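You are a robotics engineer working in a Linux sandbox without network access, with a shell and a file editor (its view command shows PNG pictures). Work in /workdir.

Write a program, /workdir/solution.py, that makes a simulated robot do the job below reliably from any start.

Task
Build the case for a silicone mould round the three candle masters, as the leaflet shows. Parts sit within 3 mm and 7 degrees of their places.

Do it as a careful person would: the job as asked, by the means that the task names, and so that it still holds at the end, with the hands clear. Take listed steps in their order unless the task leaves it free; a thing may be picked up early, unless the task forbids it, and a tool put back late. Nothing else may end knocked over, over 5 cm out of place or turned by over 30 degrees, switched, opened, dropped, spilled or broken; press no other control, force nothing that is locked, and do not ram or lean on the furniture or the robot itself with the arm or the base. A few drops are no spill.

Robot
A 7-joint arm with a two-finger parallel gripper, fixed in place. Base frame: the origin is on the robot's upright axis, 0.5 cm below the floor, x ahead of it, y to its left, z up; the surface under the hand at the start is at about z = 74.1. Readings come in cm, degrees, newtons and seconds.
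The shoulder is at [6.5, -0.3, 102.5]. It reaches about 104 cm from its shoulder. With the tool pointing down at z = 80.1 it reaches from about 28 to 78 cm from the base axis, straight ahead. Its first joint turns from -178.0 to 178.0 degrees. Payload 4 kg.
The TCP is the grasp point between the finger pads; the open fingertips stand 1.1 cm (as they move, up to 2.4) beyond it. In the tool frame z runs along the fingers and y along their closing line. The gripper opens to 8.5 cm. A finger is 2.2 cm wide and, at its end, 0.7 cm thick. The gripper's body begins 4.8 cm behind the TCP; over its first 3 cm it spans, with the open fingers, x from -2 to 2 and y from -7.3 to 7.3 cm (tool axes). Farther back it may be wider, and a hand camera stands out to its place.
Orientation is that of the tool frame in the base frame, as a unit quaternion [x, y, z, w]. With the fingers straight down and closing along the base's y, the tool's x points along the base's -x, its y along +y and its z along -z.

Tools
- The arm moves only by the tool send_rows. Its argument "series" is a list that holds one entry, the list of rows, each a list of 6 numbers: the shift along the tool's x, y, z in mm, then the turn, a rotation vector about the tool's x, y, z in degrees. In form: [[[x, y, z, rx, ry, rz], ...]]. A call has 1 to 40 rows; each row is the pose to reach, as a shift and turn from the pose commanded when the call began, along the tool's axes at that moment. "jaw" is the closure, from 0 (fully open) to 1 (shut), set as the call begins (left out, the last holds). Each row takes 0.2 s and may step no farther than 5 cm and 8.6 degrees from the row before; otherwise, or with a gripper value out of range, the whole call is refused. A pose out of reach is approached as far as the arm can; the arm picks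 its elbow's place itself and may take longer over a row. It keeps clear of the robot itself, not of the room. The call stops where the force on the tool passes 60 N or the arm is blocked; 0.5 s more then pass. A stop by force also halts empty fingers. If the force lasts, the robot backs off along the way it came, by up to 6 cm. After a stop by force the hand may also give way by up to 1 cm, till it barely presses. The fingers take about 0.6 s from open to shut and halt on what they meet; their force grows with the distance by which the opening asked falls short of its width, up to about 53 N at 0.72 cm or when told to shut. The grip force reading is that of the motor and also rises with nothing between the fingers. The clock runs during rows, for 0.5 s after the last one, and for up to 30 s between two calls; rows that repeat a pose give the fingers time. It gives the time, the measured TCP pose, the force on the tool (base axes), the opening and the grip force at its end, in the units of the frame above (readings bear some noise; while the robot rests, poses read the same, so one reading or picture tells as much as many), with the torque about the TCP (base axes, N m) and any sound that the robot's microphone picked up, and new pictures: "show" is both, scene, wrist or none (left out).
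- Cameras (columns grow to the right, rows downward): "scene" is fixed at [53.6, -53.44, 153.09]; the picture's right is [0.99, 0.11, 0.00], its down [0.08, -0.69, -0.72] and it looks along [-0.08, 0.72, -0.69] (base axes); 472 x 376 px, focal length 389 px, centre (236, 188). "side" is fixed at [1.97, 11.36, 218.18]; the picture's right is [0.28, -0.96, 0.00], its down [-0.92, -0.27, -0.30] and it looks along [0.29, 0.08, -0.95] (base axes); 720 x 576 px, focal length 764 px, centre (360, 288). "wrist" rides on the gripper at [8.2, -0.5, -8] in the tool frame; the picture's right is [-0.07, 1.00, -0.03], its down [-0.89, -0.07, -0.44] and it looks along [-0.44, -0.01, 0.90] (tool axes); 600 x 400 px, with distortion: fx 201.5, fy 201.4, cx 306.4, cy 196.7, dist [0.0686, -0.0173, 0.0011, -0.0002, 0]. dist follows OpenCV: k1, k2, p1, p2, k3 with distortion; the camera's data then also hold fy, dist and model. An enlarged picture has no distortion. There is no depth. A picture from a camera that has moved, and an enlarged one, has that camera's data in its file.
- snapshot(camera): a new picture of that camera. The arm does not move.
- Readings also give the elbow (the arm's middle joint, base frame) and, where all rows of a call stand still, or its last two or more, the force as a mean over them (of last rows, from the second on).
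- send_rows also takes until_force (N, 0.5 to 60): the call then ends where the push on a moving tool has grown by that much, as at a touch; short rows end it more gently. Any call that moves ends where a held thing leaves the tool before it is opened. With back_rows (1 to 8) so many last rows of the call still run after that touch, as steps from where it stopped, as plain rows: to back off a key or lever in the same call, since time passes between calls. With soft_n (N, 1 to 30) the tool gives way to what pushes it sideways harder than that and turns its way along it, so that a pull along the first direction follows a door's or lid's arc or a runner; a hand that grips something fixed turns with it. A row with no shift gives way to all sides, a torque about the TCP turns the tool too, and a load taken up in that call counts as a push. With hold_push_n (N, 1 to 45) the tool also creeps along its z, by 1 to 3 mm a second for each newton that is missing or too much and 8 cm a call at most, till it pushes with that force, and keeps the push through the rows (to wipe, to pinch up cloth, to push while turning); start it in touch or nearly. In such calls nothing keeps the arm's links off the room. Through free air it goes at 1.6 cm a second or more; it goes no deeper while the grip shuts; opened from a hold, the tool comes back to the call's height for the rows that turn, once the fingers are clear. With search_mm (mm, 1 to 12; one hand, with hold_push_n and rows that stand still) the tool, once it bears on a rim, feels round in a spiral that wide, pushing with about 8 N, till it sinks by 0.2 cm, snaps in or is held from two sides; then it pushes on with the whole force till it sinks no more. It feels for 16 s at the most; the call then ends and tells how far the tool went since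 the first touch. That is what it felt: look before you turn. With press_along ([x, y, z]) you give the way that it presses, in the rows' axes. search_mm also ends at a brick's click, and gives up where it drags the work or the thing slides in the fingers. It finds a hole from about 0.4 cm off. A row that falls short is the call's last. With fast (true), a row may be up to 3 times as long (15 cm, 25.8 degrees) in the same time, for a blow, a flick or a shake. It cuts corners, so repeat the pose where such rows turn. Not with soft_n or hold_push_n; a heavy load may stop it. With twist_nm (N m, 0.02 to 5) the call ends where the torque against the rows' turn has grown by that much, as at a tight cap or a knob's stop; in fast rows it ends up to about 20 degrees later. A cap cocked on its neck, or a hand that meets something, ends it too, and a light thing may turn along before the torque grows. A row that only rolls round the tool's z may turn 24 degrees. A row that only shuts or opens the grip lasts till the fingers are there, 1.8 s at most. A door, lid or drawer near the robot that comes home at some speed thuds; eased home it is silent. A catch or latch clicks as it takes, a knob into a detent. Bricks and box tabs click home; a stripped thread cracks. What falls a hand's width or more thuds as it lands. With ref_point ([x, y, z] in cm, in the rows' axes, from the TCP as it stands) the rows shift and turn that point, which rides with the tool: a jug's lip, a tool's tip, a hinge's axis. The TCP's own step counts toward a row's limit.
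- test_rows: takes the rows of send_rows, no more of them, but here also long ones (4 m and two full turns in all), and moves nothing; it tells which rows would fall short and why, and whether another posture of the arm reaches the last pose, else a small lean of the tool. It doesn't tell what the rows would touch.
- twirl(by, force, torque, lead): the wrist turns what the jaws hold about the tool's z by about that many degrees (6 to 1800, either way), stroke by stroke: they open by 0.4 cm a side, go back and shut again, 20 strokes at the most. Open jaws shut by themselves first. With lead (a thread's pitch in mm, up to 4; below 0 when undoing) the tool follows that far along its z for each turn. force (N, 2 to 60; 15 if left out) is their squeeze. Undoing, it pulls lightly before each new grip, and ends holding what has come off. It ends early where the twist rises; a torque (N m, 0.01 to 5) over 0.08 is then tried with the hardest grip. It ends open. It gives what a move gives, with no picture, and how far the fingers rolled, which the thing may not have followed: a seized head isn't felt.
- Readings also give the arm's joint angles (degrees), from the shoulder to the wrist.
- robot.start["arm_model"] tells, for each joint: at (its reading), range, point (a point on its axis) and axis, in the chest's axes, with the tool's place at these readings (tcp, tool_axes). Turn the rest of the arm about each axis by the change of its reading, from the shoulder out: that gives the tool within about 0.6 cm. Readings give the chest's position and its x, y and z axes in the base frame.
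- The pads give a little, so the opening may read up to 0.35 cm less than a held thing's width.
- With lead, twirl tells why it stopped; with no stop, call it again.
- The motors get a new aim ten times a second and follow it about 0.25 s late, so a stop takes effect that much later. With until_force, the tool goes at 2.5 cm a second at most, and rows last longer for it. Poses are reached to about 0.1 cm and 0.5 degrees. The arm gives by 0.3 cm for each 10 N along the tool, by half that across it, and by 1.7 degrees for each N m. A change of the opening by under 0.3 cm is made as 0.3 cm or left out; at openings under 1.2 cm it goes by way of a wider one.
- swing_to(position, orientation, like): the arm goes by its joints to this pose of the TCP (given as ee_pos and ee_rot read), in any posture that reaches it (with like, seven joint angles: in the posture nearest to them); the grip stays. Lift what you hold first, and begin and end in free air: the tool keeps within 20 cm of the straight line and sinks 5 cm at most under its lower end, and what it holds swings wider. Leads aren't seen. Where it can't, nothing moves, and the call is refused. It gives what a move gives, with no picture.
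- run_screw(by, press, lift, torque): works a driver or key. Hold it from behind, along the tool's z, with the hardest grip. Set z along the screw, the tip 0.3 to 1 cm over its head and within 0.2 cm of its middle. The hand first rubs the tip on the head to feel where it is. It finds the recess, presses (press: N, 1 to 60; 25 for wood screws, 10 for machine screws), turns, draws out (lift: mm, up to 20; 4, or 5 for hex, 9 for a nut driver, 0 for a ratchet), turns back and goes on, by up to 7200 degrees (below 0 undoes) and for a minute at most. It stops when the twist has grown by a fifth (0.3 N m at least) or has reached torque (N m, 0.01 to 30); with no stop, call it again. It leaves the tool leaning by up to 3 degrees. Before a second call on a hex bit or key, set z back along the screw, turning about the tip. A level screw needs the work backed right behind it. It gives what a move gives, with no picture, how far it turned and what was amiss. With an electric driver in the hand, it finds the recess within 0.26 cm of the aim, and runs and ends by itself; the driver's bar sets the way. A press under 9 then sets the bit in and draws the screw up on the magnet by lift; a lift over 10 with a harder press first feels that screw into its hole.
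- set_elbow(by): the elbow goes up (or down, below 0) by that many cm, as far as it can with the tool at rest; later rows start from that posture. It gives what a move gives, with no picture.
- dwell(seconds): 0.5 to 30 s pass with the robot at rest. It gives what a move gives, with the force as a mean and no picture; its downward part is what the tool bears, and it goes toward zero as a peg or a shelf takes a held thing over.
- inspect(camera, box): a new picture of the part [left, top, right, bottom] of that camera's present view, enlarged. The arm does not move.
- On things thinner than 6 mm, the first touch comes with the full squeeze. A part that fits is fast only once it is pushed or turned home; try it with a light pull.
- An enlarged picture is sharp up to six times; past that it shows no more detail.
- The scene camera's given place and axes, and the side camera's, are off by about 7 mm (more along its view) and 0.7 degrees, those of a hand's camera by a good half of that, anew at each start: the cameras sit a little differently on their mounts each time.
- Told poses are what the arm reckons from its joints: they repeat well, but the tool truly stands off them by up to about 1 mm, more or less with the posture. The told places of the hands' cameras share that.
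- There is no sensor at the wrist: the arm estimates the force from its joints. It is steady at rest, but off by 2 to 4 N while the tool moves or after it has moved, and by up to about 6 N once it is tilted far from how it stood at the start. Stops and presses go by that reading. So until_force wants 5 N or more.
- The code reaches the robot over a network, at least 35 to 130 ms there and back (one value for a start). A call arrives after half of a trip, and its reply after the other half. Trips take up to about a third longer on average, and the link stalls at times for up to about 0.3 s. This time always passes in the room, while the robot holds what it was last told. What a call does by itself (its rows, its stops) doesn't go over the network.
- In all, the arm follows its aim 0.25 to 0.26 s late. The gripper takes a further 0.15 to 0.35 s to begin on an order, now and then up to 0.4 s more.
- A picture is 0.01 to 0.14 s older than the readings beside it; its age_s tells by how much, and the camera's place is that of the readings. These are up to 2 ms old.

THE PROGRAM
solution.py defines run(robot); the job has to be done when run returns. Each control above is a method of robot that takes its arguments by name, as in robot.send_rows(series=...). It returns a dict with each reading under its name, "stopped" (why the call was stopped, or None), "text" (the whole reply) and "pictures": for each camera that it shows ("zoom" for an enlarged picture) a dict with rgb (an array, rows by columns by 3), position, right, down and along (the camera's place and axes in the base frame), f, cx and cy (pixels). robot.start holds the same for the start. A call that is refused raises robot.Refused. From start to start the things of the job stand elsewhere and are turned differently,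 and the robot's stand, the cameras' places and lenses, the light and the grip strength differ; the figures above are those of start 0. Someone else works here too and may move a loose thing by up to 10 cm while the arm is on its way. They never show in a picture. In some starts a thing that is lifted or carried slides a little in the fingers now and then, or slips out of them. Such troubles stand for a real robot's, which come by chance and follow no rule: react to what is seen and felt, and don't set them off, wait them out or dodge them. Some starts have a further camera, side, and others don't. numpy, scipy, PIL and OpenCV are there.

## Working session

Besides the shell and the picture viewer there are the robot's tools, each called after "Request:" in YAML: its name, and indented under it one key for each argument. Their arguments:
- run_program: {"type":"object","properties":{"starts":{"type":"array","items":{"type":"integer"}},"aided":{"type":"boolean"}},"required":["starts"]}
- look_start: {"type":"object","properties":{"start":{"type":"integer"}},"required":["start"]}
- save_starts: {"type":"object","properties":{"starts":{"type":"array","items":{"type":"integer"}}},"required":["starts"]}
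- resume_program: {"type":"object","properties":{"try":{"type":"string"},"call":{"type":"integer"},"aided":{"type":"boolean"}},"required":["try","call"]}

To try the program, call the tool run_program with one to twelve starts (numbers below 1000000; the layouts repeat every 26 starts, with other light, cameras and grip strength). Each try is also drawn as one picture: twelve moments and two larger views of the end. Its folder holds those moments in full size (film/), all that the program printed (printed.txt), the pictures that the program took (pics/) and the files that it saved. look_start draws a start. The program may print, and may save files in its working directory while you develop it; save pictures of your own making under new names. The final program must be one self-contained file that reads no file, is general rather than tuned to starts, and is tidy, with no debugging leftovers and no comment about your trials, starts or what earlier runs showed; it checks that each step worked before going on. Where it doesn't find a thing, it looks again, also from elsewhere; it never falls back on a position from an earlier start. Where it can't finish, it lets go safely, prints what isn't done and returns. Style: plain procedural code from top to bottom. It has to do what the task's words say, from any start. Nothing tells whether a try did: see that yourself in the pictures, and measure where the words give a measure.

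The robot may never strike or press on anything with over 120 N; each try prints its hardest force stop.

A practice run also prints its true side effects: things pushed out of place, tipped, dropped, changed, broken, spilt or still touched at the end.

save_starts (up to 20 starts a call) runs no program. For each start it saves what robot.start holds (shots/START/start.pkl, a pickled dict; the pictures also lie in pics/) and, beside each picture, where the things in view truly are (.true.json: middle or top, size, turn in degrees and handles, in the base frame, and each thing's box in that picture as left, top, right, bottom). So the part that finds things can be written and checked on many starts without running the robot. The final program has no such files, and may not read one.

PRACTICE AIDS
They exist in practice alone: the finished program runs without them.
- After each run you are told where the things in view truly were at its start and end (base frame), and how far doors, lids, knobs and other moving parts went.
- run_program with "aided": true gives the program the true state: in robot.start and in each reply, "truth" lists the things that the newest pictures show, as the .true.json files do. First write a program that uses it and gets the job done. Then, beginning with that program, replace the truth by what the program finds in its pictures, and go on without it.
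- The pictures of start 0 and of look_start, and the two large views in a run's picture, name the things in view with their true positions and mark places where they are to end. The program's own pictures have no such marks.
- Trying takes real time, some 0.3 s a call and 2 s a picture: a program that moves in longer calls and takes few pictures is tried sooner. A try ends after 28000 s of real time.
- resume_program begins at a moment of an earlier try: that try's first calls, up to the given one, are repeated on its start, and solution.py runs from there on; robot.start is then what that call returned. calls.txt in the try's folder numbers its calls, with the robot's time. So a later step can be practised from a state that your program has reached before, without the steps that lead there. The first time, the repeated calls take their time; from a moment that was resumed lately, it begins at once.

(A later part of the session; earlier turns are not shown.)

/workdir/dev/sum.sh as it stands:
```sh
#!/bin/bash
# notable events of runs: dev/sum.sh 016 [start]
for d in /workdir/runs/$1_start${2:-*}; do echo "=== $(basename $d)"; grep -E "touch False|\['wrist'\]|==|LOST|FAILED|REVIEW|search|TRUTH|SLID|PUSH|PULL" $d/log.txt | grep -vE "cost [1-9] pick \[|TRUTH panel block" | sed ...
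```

Request:
run_program:
  starts: [255,256,257,258,259,260,261,262,263,264,265,266]
  aided: true

```text
start 255: the program ran to its end; ended at 628 s after 363 calls; force stops 0; side effects: none; picture: runs/030_start255/film.png
truly, at the start (base frame, cm): mould case plate middle [44.9, 33.1, 78.0], turned 107.0 degrees; corner post middle [43.3, 14.3, 81.2], turned -53.0 degrees; corner post middle [51.2, 7.4, 81.2], turned -35.0 degrees; corner post middle [45.4, 7.8, 81.2], turned -70.0 degrees; corner post middle [59.6, 7.3, 81.2], turned -15.0 degrees; bubble candle master middle [19.2, 80.3, 79.4], turned 55.0 degrees; fluted candle master middle [40.1, 59.6, 79.5], turned 24.0 degrees; stepped candle master middle [5.8, 63.8, 79.4], turned 22.0 degrees; long wall panel middle [30.2, 57.2, 80.7], turned 119.0 degrees; short wall panel middle [26.6, 55.2, 80.7], turned 119.0 degrees; tie bar middle [15.9, 50.9, 77.6], turned -140.0 degrees; long wall panel middle [63.7, 16.0, 80.7], turned 153.0 degrees; short wall panel middle [61.8, 12.3, 80.7], turned 153.0 degrees; tie bar middle [70.3, 30.5, 77.6], turned 21.0 degrees; panel block middle [28.4, 56.2, 77.8], turned -61.0 degrees
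truly, at the end (base frame, cm): mould case plate middle [44.9, 33.1, 78.0], turned 107.0 degrees; corner post middle [51.9, 25.4, 82.0], turned 17.0 degrees; corner post middle [43.4, 22.8, 82.0], turned 17.0 degrees; corner post middle [46.5, 43.3, 82.0], turned -74.0 degrees; corner post middle [38.0, 40.7, 82.0], turned -73.0 degrees; bubble candle master middle [43.3, 38.4, 81.1], turned 17.0 degrees; fluted candle master middle [44.9, 33.1, 81.1], turned 107.0 degrees; stepped candle master middle [46.6, 27.7, 81.1], turned 107.0 degrees; long wall panel middle [40.7, 31.7, 81.7], turned 107.0 degrees; short wall panel middle [47.7, 24.1, 81.7], turned 17.0 degrees; tie bar middle [42.2, 42.0, 86.2], turned 107.0 degrees; long wall panel middle [49.2, 34.4, 81.7], turned -73.0 degrees; short wall panel middle [42.2, 42.0, 81.7], turned 17.0 degrees; tie bar middle [47.7, 24.2, 86.2], turned -73.0 degrees; panel block middle [28.3, 56.2, 77.8], turned -61.0 degrees
The case is built.

start 256: the program ran to its end; ended at 632 s after 369 calls; force stops 0; side effects: none; picture: runs/030_start256/film.png
truly, at the start (base frame, cm): mould case plate middle [46.8, 20.4, 85.9], turned -136.0 degrees; corner post middle [52.4, 7.1, 89.4], turned -27.0 degrees; corner post middle [20.6, 43.2, 89.4], turned -57.0 degrees; corner post middle [57.1, -0.5, 89.4], turned -82.0 degrees; corner post middle [40.1, 32.7, 89.4], turned -87.0 degrees; bubble candle master middle [44.3, 56.9, 87.5], turned 118.0 degrees; fluted candle master middle [69.8, -6.5, 87.5], turned -133.0 degrees; stepped candle master middle [58.6, 5.8, 87.5], turned 164.0 degrees; long wall panel middle [30.8, 56.8, 88.9], turned 128.0 degrees; short wall panel middle [27.0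, 53.8, 88.9], turned 128.0 degrees; tie bar middle [14.9, 54.0, 85.5], turned 10.0 degrees; long wall panel middle [73.5, 8.0, 88.9], turned 140.0 degrees; short wall panel middle [70.4, 4.4, 88.9], turned 140.0 degrees; tie bar middle [88.2, 18.4, 85.5], turned 58.0 degrees; panel block middle [28.9, 55.3, 85.7], turned -52.0 degrees
truly, at the end (base frame, cm): mould case plate middle [46.8, 20.4, 85.9], turned -136.0 degrees; corner post middle [58.1, 24.3, 90.3], turned 44.0 degrees; corner post middle [42.6, 9.2, 90.3], turned -46.0 degrees; corner post middle [50.9, 31.7, 90.3], turned -46.0 degrees; corner post middle [35.4, 16.6, 90.3], turned -46.0 degrees; bubble candle master middle [51.5, 24.9, 89.3], turned 134.0 degrees; fluted candle master middle [46.8, 20.4, 89.4], turned -46.0 degrees; stepped candle master middle [42.1, 15.9, 89.3], turned -136.0 degrees; long wall panel middle [50.4, 16.7, 90.0], turned 44.0 degrees; short wall panel middle [54.5, 28.0, 90.0], turned -46.0 degrees; tie bar middle [54.6, 28.0, 95.0], turned -136.0 degrees; long wall panel middle [43.2, 24.1, 90.0], turned -136.0 degrees; short wall panel middle [39.0, 12.9, 90.0], turned 134.0 degrees; tie bar middle [39.0, 12.9, 95.0], turned 44.0 degrees; panel block middle [28.9, 55.3, 85.7], turned -52.0 degrees
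The case is built.

start 257: the program ran to its end; ended at 589 s after 362 calls; force stops 0; side effects: none; picture: runs/030_start257/film.png
truly, at the start (base frame, cm): mould case plate middle [49.7, 4.3, 75.9], turned 134.0 degrees; corner post middle [47.0, -13.0, 78.8], turned -81.0 degrees; corner post middle [56.9, -20.0, 78.8], turned -64.0 degrees; corner post middle [46.5, -22.7, 78.8], turned -48.0 degrees; corner post middle [54.6, -31.8, 78.8], turned -50.0 degrees; bubble candle master middle [44.1, 60.3, 77.2], turned 27.0 degrees; fluted candle master middle [32.0, 47.9, 77.2], turned -49.0 degrees; stepped candle master middle [45.0, 31.4, 77.2], turned -48.0 degrees; long wall panel middle [66.7, 38.0, 78.4], turned 64.0 degrees; short wall panel middle [62.2, 40.1, 78.4], turned 64.0 degrees; tie bar middle [46.6, 45.0, 75.5], turned -76.0 degrees; long wall panel middle [71.2, -20.2, 78.4], turned 84.0 degrees; short wall panel middle [66.3, -19.7, 78.4], turned 84.0 degrees; tie bar middle [88.3, -24.7, 75.5], turned 178.0 degrees; panel block middle [68.8, -20.0, 75.7], turned -96.0 degrees
truly, at the end (base frame, cm): mould case plate middle [49.7, 4.3, 75.9], turned 134.0 degrees; corner post middle [61.5, -0.1, 79.5], turned -46.0 degrees; corner post middle [53.7, -7.5, 79.5], turned -46.0 degrees; corner post middle [45.9, 16.2, 79.5], turned 44.0 degrees; corner post middle [38.1, 8.8, 79.5], turned 43.0 degrees; bubble candle master middle [45.1, 9.2, 78.7], turned 44.0 degrees; fluted candle master middle [49.8, 4.3, 78.7], turned -136.0 degrees; stepped candle master middle [54.4, -0.6, 78.7], turned -136.0 degrees; long wall panel middle [45.9, 0.6, 79.3], turned -46.0 degrees; short wall panel middle [57.6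, -3.8, 79.3], turned 44.0 degrees; tie bar middle [42.1, 12.5, 83.4], turned -46.0 degrees; long wall panel middle [53.7, 8.0, 79.3], turned 134.0 degrees; short wall panel middle [42.0, 12.4, 79.3], turned -136.0 degrees; tie bar middle [57.6, -3.8, 83.4], turned -46.0 degrees; panel block middle [64.4, 39.1, 75.7], turned -116.0 degrees
The case is built.

start 258: the program ran to its end; ended at 674 s after 405 calls; force stops 0; side effects: none; picture: runs/030_start258/film.png
truly, at the start (base frame, cm): mould case plate middle [49.9, 34.7, 67.2], turned 133.0 degrees; corner post middle [44.7, 9.0, 69.8], turned -49.0 degrees; corner post middle [53.8, 14.7, 69.8], turned -46.0 degrees; corner post middle [56.3, 9.8, 69.8], turned -79.0 degrees; corner post middle [63.9, -3.4, 69.8], turned -67.0 degrees; bubble candle master middle [30.5, 29.0, 68.4], turned 25.0 degrees; fluted candle master middle [43.5, 22.3, 68.4], turned 135.0 degrees; stepped candle master middle [22.9, 39.3, 68.4], turned 167.0 degrees; long wall panel middle [30.3, 55.3, 69.4], turned 132.0 degrees; short wall panel middle [27.0, 52.4, 69.4], turned 132.0 degrees; tie bar middle [30.4, 77.0, 66.8], turned -151.0 degrees; long wall panel middle [75.2, 20.0, 69.4], turned 112.0 degrees; short wall panel middle [71.2, 18.4, 69.4], turned 112.0 degrees; tie bar middle [69.7, -9.0, 66.8], turned -60.0 degrees; panel block middle [28.6, 53.8, 67.0], turned -48.0 degrees; leaflet middle [59.5, 58.3, 78.5], turned -41.0 degrees
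truly, at the end (base frame, cm): mould case plate middle [50.0, 34.8, 67.2], turned 132.0 degrees; corner post middle [60.2, 30.7, 70.5], turned -48.0 degrees; corner post middle [46.9, 45.3, 70.5], turned 42.0 degrees; corner post middle [53.3, 24.3, 70.5], turned 42.0 degrees; corner post middle [39.9, 39.0, 70.5], turned -48.0 degrees; bubble candle master middle [46.0, 39.2, 69.7], turned 43.0 degrees; fluted candle master middle [50.1, 34.8, 69.8], turned 42.0 degrees; stepped candle master middle [54.1, 30.4, 69.7], turned 42.0 degrees; long wall panel middle [53.6, 38.0, 70.3], turned -48.0 degrees; short wall panel middle [43.4, 42.2, 70.3], turned 42.0 degrees; tie bar middle [56.7, 27.5, 74.0], turned 133.0 degrees; long wall panel middle [46.6, 31.6, 70.3], turned -48.0 degrees; short wall panel middle [56.7, 27.5, 70.3], turned 42.0 degrees; tie bar middle [43.4, 42.2, 74.0], turned -48.0 degrees; panel block middle [28.7, 53.9, 67.0], turned -48.0 degrees; leaflet middle [59.5, 58.3, 78.5], turned -41.0 degrees
The case is built.

start 259: the program ran to its end; ended at 668 s after 382 calls; force stops 0; side effects: none; picture: runs/030_start259/film.png
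truly, at the start (base frame, cm): mould case plate middle [61.7, 10.3, 77.1], turned -112.0 degrees; corner post middle [50.4, -9.7, 80.1], turned -90.0 degrees; corner post middle [48.4, -15.4, 80.1], turned -115.0 degrees; corner post middle [55.9, -22.7, 80.1], turned -35.0 degrees; corner post middle [61.3, -33.0, 80.1], turned -78.0 degrees; bubble candle master middle [61.3, 31.3, 78.5], turned -117.0 degrees; fluted candle master middle [49.7, 57.6, 78.5], turned -82.0 degrees; stepped candle master middle [41.6, 40.8, 78.5], turned 134.0 degrees; long wall panel middle [53.6, 38.1, 79.7], turned 100.0 degrees; short wall panel middle [49.3, 37.3, 79.7], turned 100.0 degrees; tie bar middle [42.6, 26.9, 76.7], turned 148.0 degrees; long wall panel middle [69.3, -19.4, 79.7], turned 88.0 degrees; short wall panel middle [64.9, -19.3, 79.7], turned 88.0 degrees; tie bar middle [81.3, -36.4, 76.7], turned 176.0 degrees; panel block middle [67.1, -19.3, 76.9], turned -92.0 degrees
truly, at the end (base frame, cm): mould case plate middle [66.6, 17.0, 77.1], turned -112.0 degrees; corner post middle [67.4, 6.0, 80.9], turned -22.0 degrees; corner post middle [74.7, 24.6, 80.9], turned -113.0 degrees; corner post middle [58.5, 9.5, 80.9], turned -22.0 degrees; corner post middle [65.9, 28.1, 80.9], turned -112.0 degrees; bubble candle master middle [68.8, 22.6, 80.0], turned -112.0 degrees; fluted candle master middle [66.6, 17.0, 80.1], turned -22.0 degrees; stepped candle master middle [64.4, 11.5, 80.0], turned 158.0 degrees; long wall panel middle [71.0, 15.3, 80.7], turned 68.0 degrees; short wall panel middle [70.3, 26.4, 80.7], turned -22.0 degrees; tie bar middle [70.3, 26.3, 84.9], turned 68.0 degrees; long wall panel middle [62.3, 18.8, 80.7], turned -111.0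 degrees; short wall panel middle [63.0, 7.8, 80.7], turned 158.0 degrees; tie bar middle [62.9, 7.7, 84.9], turned -112.0 degrees; panel block middle [67.0, -19.3, 76.9], turned -92.0 degrees
The case is built.

start 260: the program ran to its end; ended at 603 s after 354 calls; force stops 0; side effects: none; picture: runs/030_start260/film.png
truly, at the start (base frame, cm): mould case plate middle [61.6, 24.3, 75.3], turned -54.0 degrees; corner post middle [56.6, 1.8, 78.5], turned -69.0 degrees; corner post middle [53.9, -4.7, 78.5], turned -68.0 degrees; corner post middle [61.7, -5.2, 78.5], turned -74.0 degrees; corner post middle [61.7, -17.0, 78.5], turned -42.0 degrees; bubble candle master middle [42.5, 21.5, 76.7], turned 72.0 degrees; fluted candle master middle [14.5, 56.3, 76.8], turned -39.0 degrees; stepped candle master middle [44.5, 37.0, 76.7], turned -37.0 degrees; long wall panel middle [43.4, 59.7, 78.0], turned 111.0 degrees; short wall panel middle [39.1, 58.0, 78.0], turned 111.0 degrees; tie bar middle [27.7, 37.9, 74.9], turned -113.0 degrees; long wall panel middle [74.5, -1.2, 78.0], turned 126.0 degrees; short wall panel middle [70.8, -3.9, 78.0], turned 126.0 degrees; tie bar middle [80.3, 8.3, 74.9], turned 62.0 degrees; panel block middle [72.6, -2.6, 75.1], turned -54.0 degrees
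truly, at the end (base frame, cm): mould case plate middle [61.6, 24.3, 75.3], turned -54.0 degrees; corner post middle [59.5, 35.8, 79.3], turned -54.0 degrees; corner post middle [71.8, 18.7, 79.3], turned -54.0 degrees; corner post middle [63.7, 13.0, 79.3], turned -54.0 degrees; corner post middle [51.4, 30.0, 79.3], turned 36.0 degrees; bubble candle master middle [57.9, 29.5, 78.4], turned 36.0 degrees; fluted candle master middle [61.6, 24.3, 78.4], turned -144.0 degrees; stepped candle master middle [65.3, 19.2, 78.4], turned -144.0 degrees; long wall panel middle [57.6, 21.4, 79.1], turned -54.0 degrees; short wall panel middle [67.8, 15.9, 79.1], turned 36.0 degrees; tie bar middle [55.5, 32.9, 83.5], turned -54.0 degrees; long wall panel middle [65.6, 27.2, 79.1], turned 126.0 degrees; short wall panel middle [55.5, 32.9, 79.1], turned -144.0 degrees; tie bar middle [67.8, 15.9, 83.5], turned 126.0 degrees; panel block middle [41.2, 58.8, 75.1], turned -68.0 degrees; leaflet middle [83.4, 42.1, 87.1], turned -53.0 degrees
The case is built.

start 261: the program ran to its end; ended at 1162 s after 878 calls; force stops 0; side effects: none; picture: runs/030_start261/film.png
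truly, at the start (base frame, cm): mould case plate middle [51.7, 42.6, 79.5], turned 127.0 degrees; corner post middle [50.9, 18.3, 82.6], turned -44.0 degrees; corner post middle [55.8, 15.3, 82.6], turned -39.0 degrees; corner post middle [54.9, 5.6, 82.6], turned -68.0 degrees; corner post middle [59.3, 14.2, 82.6], turned -46.0 degrees; bubble candle master middle [17.7, 54.4, 80.9], turned -45.0 degrees; fluted candle master middle [30.7, 35.8, 80.9], turned -45.0 degrees; stepped candle master middle [27.4, 42.6, 80.9], turned -48.0 degrees; long wall panel middle [30.3, 62.4, 82.2], turned 150.0 degrees; short wall panel middle [28.2, 58.9, 82.2], turned 150.0 degrees; tie bar middle [39.4, 64.2, 79.1], turned -106.0 degrees; long wall panel middle [68.9, 20.7, 82.2], turned 135.0 degrees; short wall panel middle [66.1, 17.8, 82.2], turned 135.0 degrees; tie bar middle [63.1, 2.6, 79.1], turned 19.0 degrees; panel block middle [29.3, 60.7, 79.3], turned -30.0 degrees
truly, at the end (base frame, cm): mould case plate middle [51.7, 42.6, 79.5], turned 127.0 degrees; corner post middle [49.7, 52.5, 83.5], turned 37.0 degrees; corner post middle [53.8, 32.6, 83.5], turned 37.0 degrees; corner post middle [60.7, 37.8, 83.5], turned -53.0 degrees; corner post middle [42.8, 47.4, 83.5], turned -53.0 degrees; bubble candle master middle [48.4, 47.0, 82.5], turned -53.0 degrees; fluted candle master middle [51.7, 42.6, 82.6], turned -53.0 degrees; stepped candle master middle [55.1, 38.2, 82.5], turned 37.0 degrees; long wall panel middle [48.3, 40.0, 83.2], turned -53.0 degrees; short wall panel middle [28.4, 58.9, 82.2], turned 152.0 degrees; tie bar middle [39.4, 64.2, 79.1], turned -106.0 degrees; long wall panel middle [55.2, 45.1, 83.2], turned -53.0 degrees;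 short wall panel middle [28.0, 41.9, 78.4], turned -117.0 degrees; tie bar middle [63.1, 2.6, 79.1], turned 19.0 degrees; panel block middle [29.5, 60.8, 79.3], turned -28.0 degrees
Not in place: tie bar, short panel

start 262: the program ran to its end; ended at 632 s after 393 calls; force stops 0; side effects: none; picture: runs/030_start262/film.png
truly, at the start (base frame, cm): mould case plate middle [58.7, 36.4, 74.3], turned 145.0 degrees; corner post middle [45.2, 14.5, 77.4], turned -59.0 degrees; corner post middle [46.7, 10.6, 77.4], turned -55.0 degrees; corner post middle [69.3, 6.8, 77.4], turned -6.0 degrees; corner post middle [56.6, 14.2, 77.4], turned -46.0 degrees; bubble candle master middle [29.9, 52.9, 75.6], turned 171.0 degrees; fluted candle master middle [46.9, 25.1, 75.7], turned 12.0 degrees; stepped candle master middle [24.1, 71.9, 75.6], turned 117.0 degrees; long wall panel middle [45.3, 63.9, 76.9], turned 85.0 degrees; short wall panel middle [41.1, 64.2, 76.9], turned 85.0 degrees; tie bar middle [36.1, 46.1, 73.9], turned -83.0 degrees; long wall panel middle [78.1, 21.0, 76.9], turned 137.0 degrees; short wall panel middle [75.3, 18.0, 76.9], turned 137.0 degrees; tie bar middle [72.1, -5.3, 73.9], turned 16.0 degrees
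truly, at the end (base frame, cm): mould case plate middle [58.7, 36.4, 74.3], turned 145.0 degrees; corner post middle [69.1, 34.7, 78.2], turned 55.0 degrees; corner post middle [53.5, 45.6, 78.2], turned -35.0 degrees; corner post middle [48.4, 38.2, 78.2], turned 55.0 degrees; corner post middle [63.9, 27.3, 78.2], turned -35.0 degrees; bubble candle master middle [54.0, 39.7, 77.3], turned 145.0 degrees; fluted candle master middle [58.7, 36.4, 77.3], turned -35.0 degrees; stepped candle master middle [63.4, 33.2, 77.3], turned 55.0 degrees; long wall panel middle [61.4, 40.1, 77.9], turned -35.0 degrees; short wall panel middle [51.0, 42.0, 77.9], turned 55.0 degrees; tie bar middle [51.0, 41.9, 82.2], turned -35.0 degrees; long wall panel middle [56.1, 32.7, 77.9], turned -35.0 degrees; short wall panel middle [66.5, 31.0, 77.9], turned -125.0 degrees; tie bar middle [66.5, 31.0, 82.2], turned 145.0 degrees
The case is built.

start 263: the program ran to its end; ended at 605 s after 354 calls; force stops 0; side effects: none; picture: runs/030_start263/film.png
truly, at the start (base frame, cm): mould case plate middle [59.2, 23.8, 73.3], turned 50.0 degrees; corner post middle [60.5, 8.9, 76.1], turned -88.0 degrees; corner post middle [56.4, 1.9, 76.1], turned -80.0 degrees; corner post middle [66.1, 4.3, 76.1], turned -63.0 degrees; corner post middle [66.5, -5.8, 76.1], turned -77.0 degrees; bubble candle master middle [55.9, 40.4, 74.5], turned -150.0 degrees; fluted candle master middle [35.8, 46.5, 74.6], turned -179.0 degrees; stepped candle master middle [36.0, 36.5, 74.5], turned 39.0 degrees; long wall panel middle [47.6, 62.2, 75.7], turned 151.0 degrees; short wall panel middle [45.6, 58.6, 75.7], turned 151.0 degrees; tie bar middle [23.5, 69.1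, 72.9], turned -70.0 degrees; long wall panel middle [73.8, 11.4, 75.7], turned 130.0 degrees; short wall panel middle [70.7, 8.8, 75.7], turned 130.0 degrees; tie bar middle [76.9, -10.5, 72.9], turned 160.0 degrees; panel block middle [72.2, 10.1, 73.1], turned -50.0 degrees
truly, at the end (base frame, cm): mould case plate middle [59.2, 23.8, 73.3], turned 50.0 degrees; corner post middle [68.5, 28.1, 76.9], turned 140.0 degrees; corner post middle [56.7, 13.9, 76.9], turned -130.0 degrees; corner post middle [49.9, 19.5, 76.9], turned -40.0 degrees; corner post middle [61.8, 33.7, 76.9], turned -130.0 degrees; bubble candle master middle [62.7, 28.0, 76.0], turned -130.0 degrees; fluted candle master middle [59.2, 23.8, 76.1], turned 140.0 degrees; stepped candle master middle [55.6, 19.6, 76.0], turned 50.0 degrees; long wall panel middle [55.9, 26.6, 76.7], turned 50.0 degrees; short wall panel middle [53.3, 16.8, 76.7], turned 141.0 degrees; tie bar middle [53.3, 16.7, 80.7], turned -129.0 degrees; long wall panel middle [62.6, 21.0, 76.7], turned -130.0 degrees; short wall panel middle [65.1, 30.9, 76.7], turned 140.0 degrees; tie bar middle [65.1, 30.9, 80.7], turned 50.0 degrees; panel block middle [72.2, 10.1, 73.1], turned -49.0 degrees
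The case is built.

start 264: the program ran to its end; ended at 716 s after 457 calls; force stops 0; side effects: none; picture: runs/030_start264/film.png
truly, at the start (base frame, cm): mould case plate middle [45.6, 44.8, 76.4], turned 140.0 degrees; corner post middle [48.0, 24.7, 79.3], turned -44.0 degrees; corner post middle [59.1, 20.2, 79.3], turned -27.0 degrees; corner post middle [66.2, 17.2, 79.3], turned -65.0 degrees; corner post middle [79.9, 11.8, 79.3], turned -21.0 degrees; bubble candle master middle [41.2, 75.9, 77.7], turned 138.0 degrees; fluted candle master middle [22.2, 45.7, 77.7], turned -6.0 degrees; stepped candle master middle [8.9, 53.0, 77.7], turned -122.0 degrees; long wall panel middle [22.1, 69.2, 78.9], turned 134.0 degrees; short wall panel middle [18.5, 65.7, 78.9], turned 134.0 degrees; tie bar middle [1.4, 60.5, 76.0], turned -21.0 degrees; long wall panel middle [72.4, 30.7, 78.9], turned 123.0 degrees; short wall panel middle [68.2, 28.0, 78.9], turned 123.0 degrees; tie bar middle [48.2, 19.3, 76.0], turned 49.0 degrees; panel block middle [70.3, 29.4, 76.2], turned -57.0 degrees
truly, at the end (base frame, cm): mould case plate middle [45.6, 44.8, 76.4], turned 140.0 degrees; corner post middle [57.8, 41.6, 80.1], turned -40.0 degrees; corner post middle [40.3, 56.3, 80.1], turned -40.0 degrees; corner post middle [50.9, 33.3, 80.1], turned -40.0 degrees; corner post middle [33.4, 47.9, 80.1], turned 51.0 degrees; bubble candle master middle [40.3, 49.2, 79.2], turned 140.0 degrees; fluted candle master middle [45.6, 44.8, 79.3], turned -130.0 degrees; stepped candle master middle [50.8, 40.4, 79.2], turned 50.0 degrees; long wall panel middle [49.0, 49.0, 79.9], turned 140.0 degrees; short wall panel middle [36.9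, 52.1, 79.9], turned 50.0 degrees; tie bar middle [54.4, 37.5, 84.0], turned -40.0 degrees; long wall panel middle [42.1, 40.7, 79.9], turned 140.0 degrees; short wall panel middle [54.4, 37.5, 79.9], turned -130.0 degrees; tie bar middle [36.8, 52.1, 84.0], turned 140.0 degrees; panel block middle [70.5, 29.5, 76.2], turned -56.0 degrees
The case is built.

start 265: the program ran to its end; ended at 751 s after 463 calls; force stops 0; side effects: none; picture: runs/030_start265/film.png
truly, at the start (base frame, cm): mould case plate middle [63.4, 27.1, 66.1], turned -54.0 degrees; corner post middle [48.9, 8.2, 68.8], turned -50.0 degrees; corner post middle [50.0, 0.6, 68.8], turned -45.0 degrees; corner post middle [65.0, 4.2, 68.8], turned -20.0 degrees; corner post middle [60.6, -0.2, 68.8], turned -77.0 degrees; bubble candle master middle [43.0, 31.5, 67.3], turned 70.0 degrees; fluted candle master middle [24.4, 68.2, 67.4], turned -135.0 degrees; stepped candle master middle [48.0, 17.9, 67.3], turned 36.0 degrees; long wall panel middle [41.1, 46.8, 68.4], turned 90.0 degrees; short wall panel middle [36.7, 46.7, 68.4], turned 90.0 degrees; tie bar middle [31.3, 64.8, 65.8], turned 150.0 degrees; long wall panel middle [78.9, 6.3, 68.4], turned 114.0 degrees; short wall panel middle [74.9, 4.6, 68.4], turned -66.0 degrees; tie bar middle [64.4, -20.7, 65.8], turned 30.0 degrees; panel block middle [76.9, 5.4, 66.0], turned -66.0 degrees
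truly, at the end (base frame, cm): mould case plate middle [63.4, 27.1, 66.1], turned -54.0 degrees; corner post middle [73.1, 21.9, 69.5], turned -54.0 degrees; corner post middle [61.3, 37.9, 69.5], turned -54.0 degrees; corner post middle [53.7, 32.3, 69.5], turned 36.0 degrees; corner post middle [65.5, 16.3, 69.5], turned -54.0 degrees; bubble candle master middle [59.9, 31.9, 68.7], turned 36.0 degrees; fluted candle master middle [63.4, 27.1, 68.8], turned -144.0 degrees; stepped candle master middle [67.0, 22.3, 68.7], turned -54.0 degrees; long wall panel middle [67.2, 29.9, 69.3], turned -54.0 degrees; short wall panel middle [57.5, 35.1, 69.3], turned 36.0 degrees; tie bar middle [69.4, 19.1, 73.0], turned 126.0 degrees; long wall panel middle [59.6, 24.3, 69.3], turned -54.0 degrees; short wall panel middle [69.3, 19.1, 69.3], turned 36.0 degrees; tie bar middle [57.6, 35.1, 73.0], turned 126.0 degrees; panel block middle [75.5, 6.9, 66.0], turned -63.0 degrees
The case is built.

start 266: the program ran to its end; ended at 636 s after 389 calls; force stops 0; side effects: none; picture: runs/030_start266/film.png
truly, at the start (base frame, cm): mould case plate middle [28.4, 43.4, 75.8], turned 95.0 degrees; corner post middle [49.1, 27.3, 78.6], turned -7.0 degrees; corner post middle [47.9, 20.4, 78.6], turned -47.0 degrees; corner post middle [55.2, 22.4, 78.6], turned -40.0 degrees; corner post middle [46.7, 12.9, 78.6], turned -8.0 degrees; bubble candle master middle [5.6, 45.1, 77.0], turned 134.0 degrees; fluted candle master middle [-0.7, 78.0, 77.1], turned 171.0 degrees; stepped candle master middle [-18.8, 57.9, 77.0], turned 11.0 degrees; long wall panel middle [3.4, 63.4, 78.2], turned 133.0 degrees; short wall panel middle [-0.2,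 60.0, 78.2], turned 133.0 degrees; tie bar middle [16.6, 69.0, 75.4], turned -164.0 degrees; long wall panel middle [60.0, 35.5, 78.2], turned 149.0 degrees; short wall panel middle [57.4, 31.2, 78.2], turned 149.0 degrees; tie bar middle [64.7, 7.1, 75.4], turned 39.0 degrees; panel block middle [58.7, 33.4, 75.6], turned -31.0 degrees; leaflet middle [56.1, 58.4, 87.3], turned -41.0 degrees
truly, at the end (base frame, cm): mould case plate middle [28.3, 43.4, 75.8], turned 95.0 degrees; corner post middle [24.1, 31.6, 79.4], turned 95.0 degrees; corner post middle [32.7, 55.2, 79.4], turned -85.0 degrees; corner post middle [22.0, 54.2, 79.4], turned 5.0 degrees; corner post middle [34.8, 32.6, 79.4], turned -85.0 degrees; bubble candle master middle [27.7, 50.2, 78.5], turned 95.0 degrees; fluted candle master middle [28.3, 43.4, 78.6], turned 95.0 degrees; stepped candle master middle [28.9, 36.6, 78.5], turned 5.0 degrees; long wall panel middle [23.0, 42.9, 79.1], turned 95.0 degrees; short wall panel middle [29.4, 32.0, 79.1], turned 5.0 degrees; tie bar middle [29.4, 32.1, 83.2], turned 95.0 degrees; long wall panel middle [33.8, 43.8, 79.1], turned -85.0 degrees; short wall panel middle [27.3, 54.7, 79.1], turned -175.0 degrees; tie bar middle [27.3, 54.7, 83.2], turned 95.0 degrees; panel block middle [58.7, 33.3, 75.6], turned -31.0 degrees; leaflet middle [56.1, 58.4, 87.3], turned -41.0 degrees
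The case is built.
```

```bash
cd /workdir && ls && dev/sum.sh 030 261 80
```

```text
__pycache__
dev
pics
runs
shots
solution.py
src
start0
=== 030_start261
[223] hold SLID [ 0.26 -0.09 0.02] [0.22 0.1 0.24] [127 164] [140 164] 
[264] GRASP FAILED row 9: SLIP 0.0 11.44
[267] REVIEW [66.16 17.76 90.31]
[276] search short 0.93 (([66.2 , 19.08, 80.54]), ([ 0.01, 1. , -0.02]))
[277] TRUTH short wall panel [66.1, 19.1, 80.5] 150.0 90 z0 2.0
[277] == short 461.1 cost 37 pick [-29. -1.] put [60. -0.] x0.9 w6.6 r61 -> SLOT[-1. 0. 0.]
[336] == short 536.8 cost 36 pick held put [61. -0.] x1.0 w6.6 r68 -> SLOT[-1. 0. 0.]
[392] == short 578.1 cost 36 pick held put [61. -0.] x1.0 w6.6 r68 -> SLOT[-1. 0. 0.]
[436] == short 615.9 cost 36 pick held put [61. -0.] x1.0 w6.6 r68 -> SLOT[-1. 0. 0.]
[484] == short 653.7 None
[488] REVIEW [23.58 46.01 99.09]
[502] search short 0.94 (([26.34, 46.76, 78.45]), ([0. , 1. , 0.02]))
[503] TRUTH short wall panel [28.6, 59.9, 82.2] 149.0 3 z0 0.6
[503] TRUTH short wall panel [26.3, 46.7, 78.4] 26.0 90 z0 0.0
[503] == short 679.0 cost 36 pick [-30. -1.] put [60. -0.] x0.9 w6.6 r53 -> SLOT[-1. 0. 0.]
[511] GRASP FAILED row 8: SLIP 1.39 9.5
[514] REVIEW [27.8 43.7 88.04]
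[525] search short 0.95 (([25.99, 46.62, 78.48]), ([0. , 1. , 0.02]))
[526] TRUTH short wall panel [26.0, 46.6, 78.4] 31.0 90 z0 0.0
[526] == short 735.1 cost 36 pick [40. 1.] put [-50. 0.] x-1.1 w6.6 r53 -> SLOT[-1. 0. 0.]
[580] == short 802.1 cost 35 pick held put [-50. -0.] x-1.2 w6.6 r68 -> SLOT[-1. 0. 0.]
[606] PUSH [-0.99 -0.03 -0.02]
[613] PUSH [-0.98 -0.01 0.05]
[626] == short 847.3 cost 35 pick held put [-50. -0.] x-1.3 w6.6 r68 -> SLOT[-1. 0. 0.]
[640] PUSH [-0.93 0.09 0.04]
[657] PUSH [-0.92 0.01 0.01]
[670] PUSH [-0.99 -0.06 0.06]
[685] == short 896.2 cost 36 pick held put [-49. -1.] x-1.2 w6.6 r68 -> SLOT[-1. 0. -0.]
[693] PUSH [-1.05 -0.07 0.03]
[724] == short 933.6 None
[728] REVIEW [30.72 63.73 94.97]
[741] search short 0.95 (([24.88, 78.22, 78.47]), ([0. , 1. , 0.02]))
[742] TRUTH short wall panel [28.6, 58.9, 82.2] 152.0 4 z0 0.6
[742] TRUTH short wall panel [24.8, 78.2, 78.4] 13.0 90 z0 0.0
[742] == short 962.9 cost 49 SLIDE [ 0.25 -0.03] yaw 20 tilt 20 gap 4.9
[757] == short 999.3 cost 48 SLIDE [ 1.48 -2.61] yaw -0 tilt 20 gap 4.9
[771] == short 1029.4 cost 37 pick [-30. -1.] put [60. 0.] x0.9 w6.6 r80 -> SLOT[-1. 0. -0.]
[828] == short 1095.6 cost 36 pick held put [60. -0.] x0.9 w6.6 r68 -> SLOT[-1. 0. -0.]
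```

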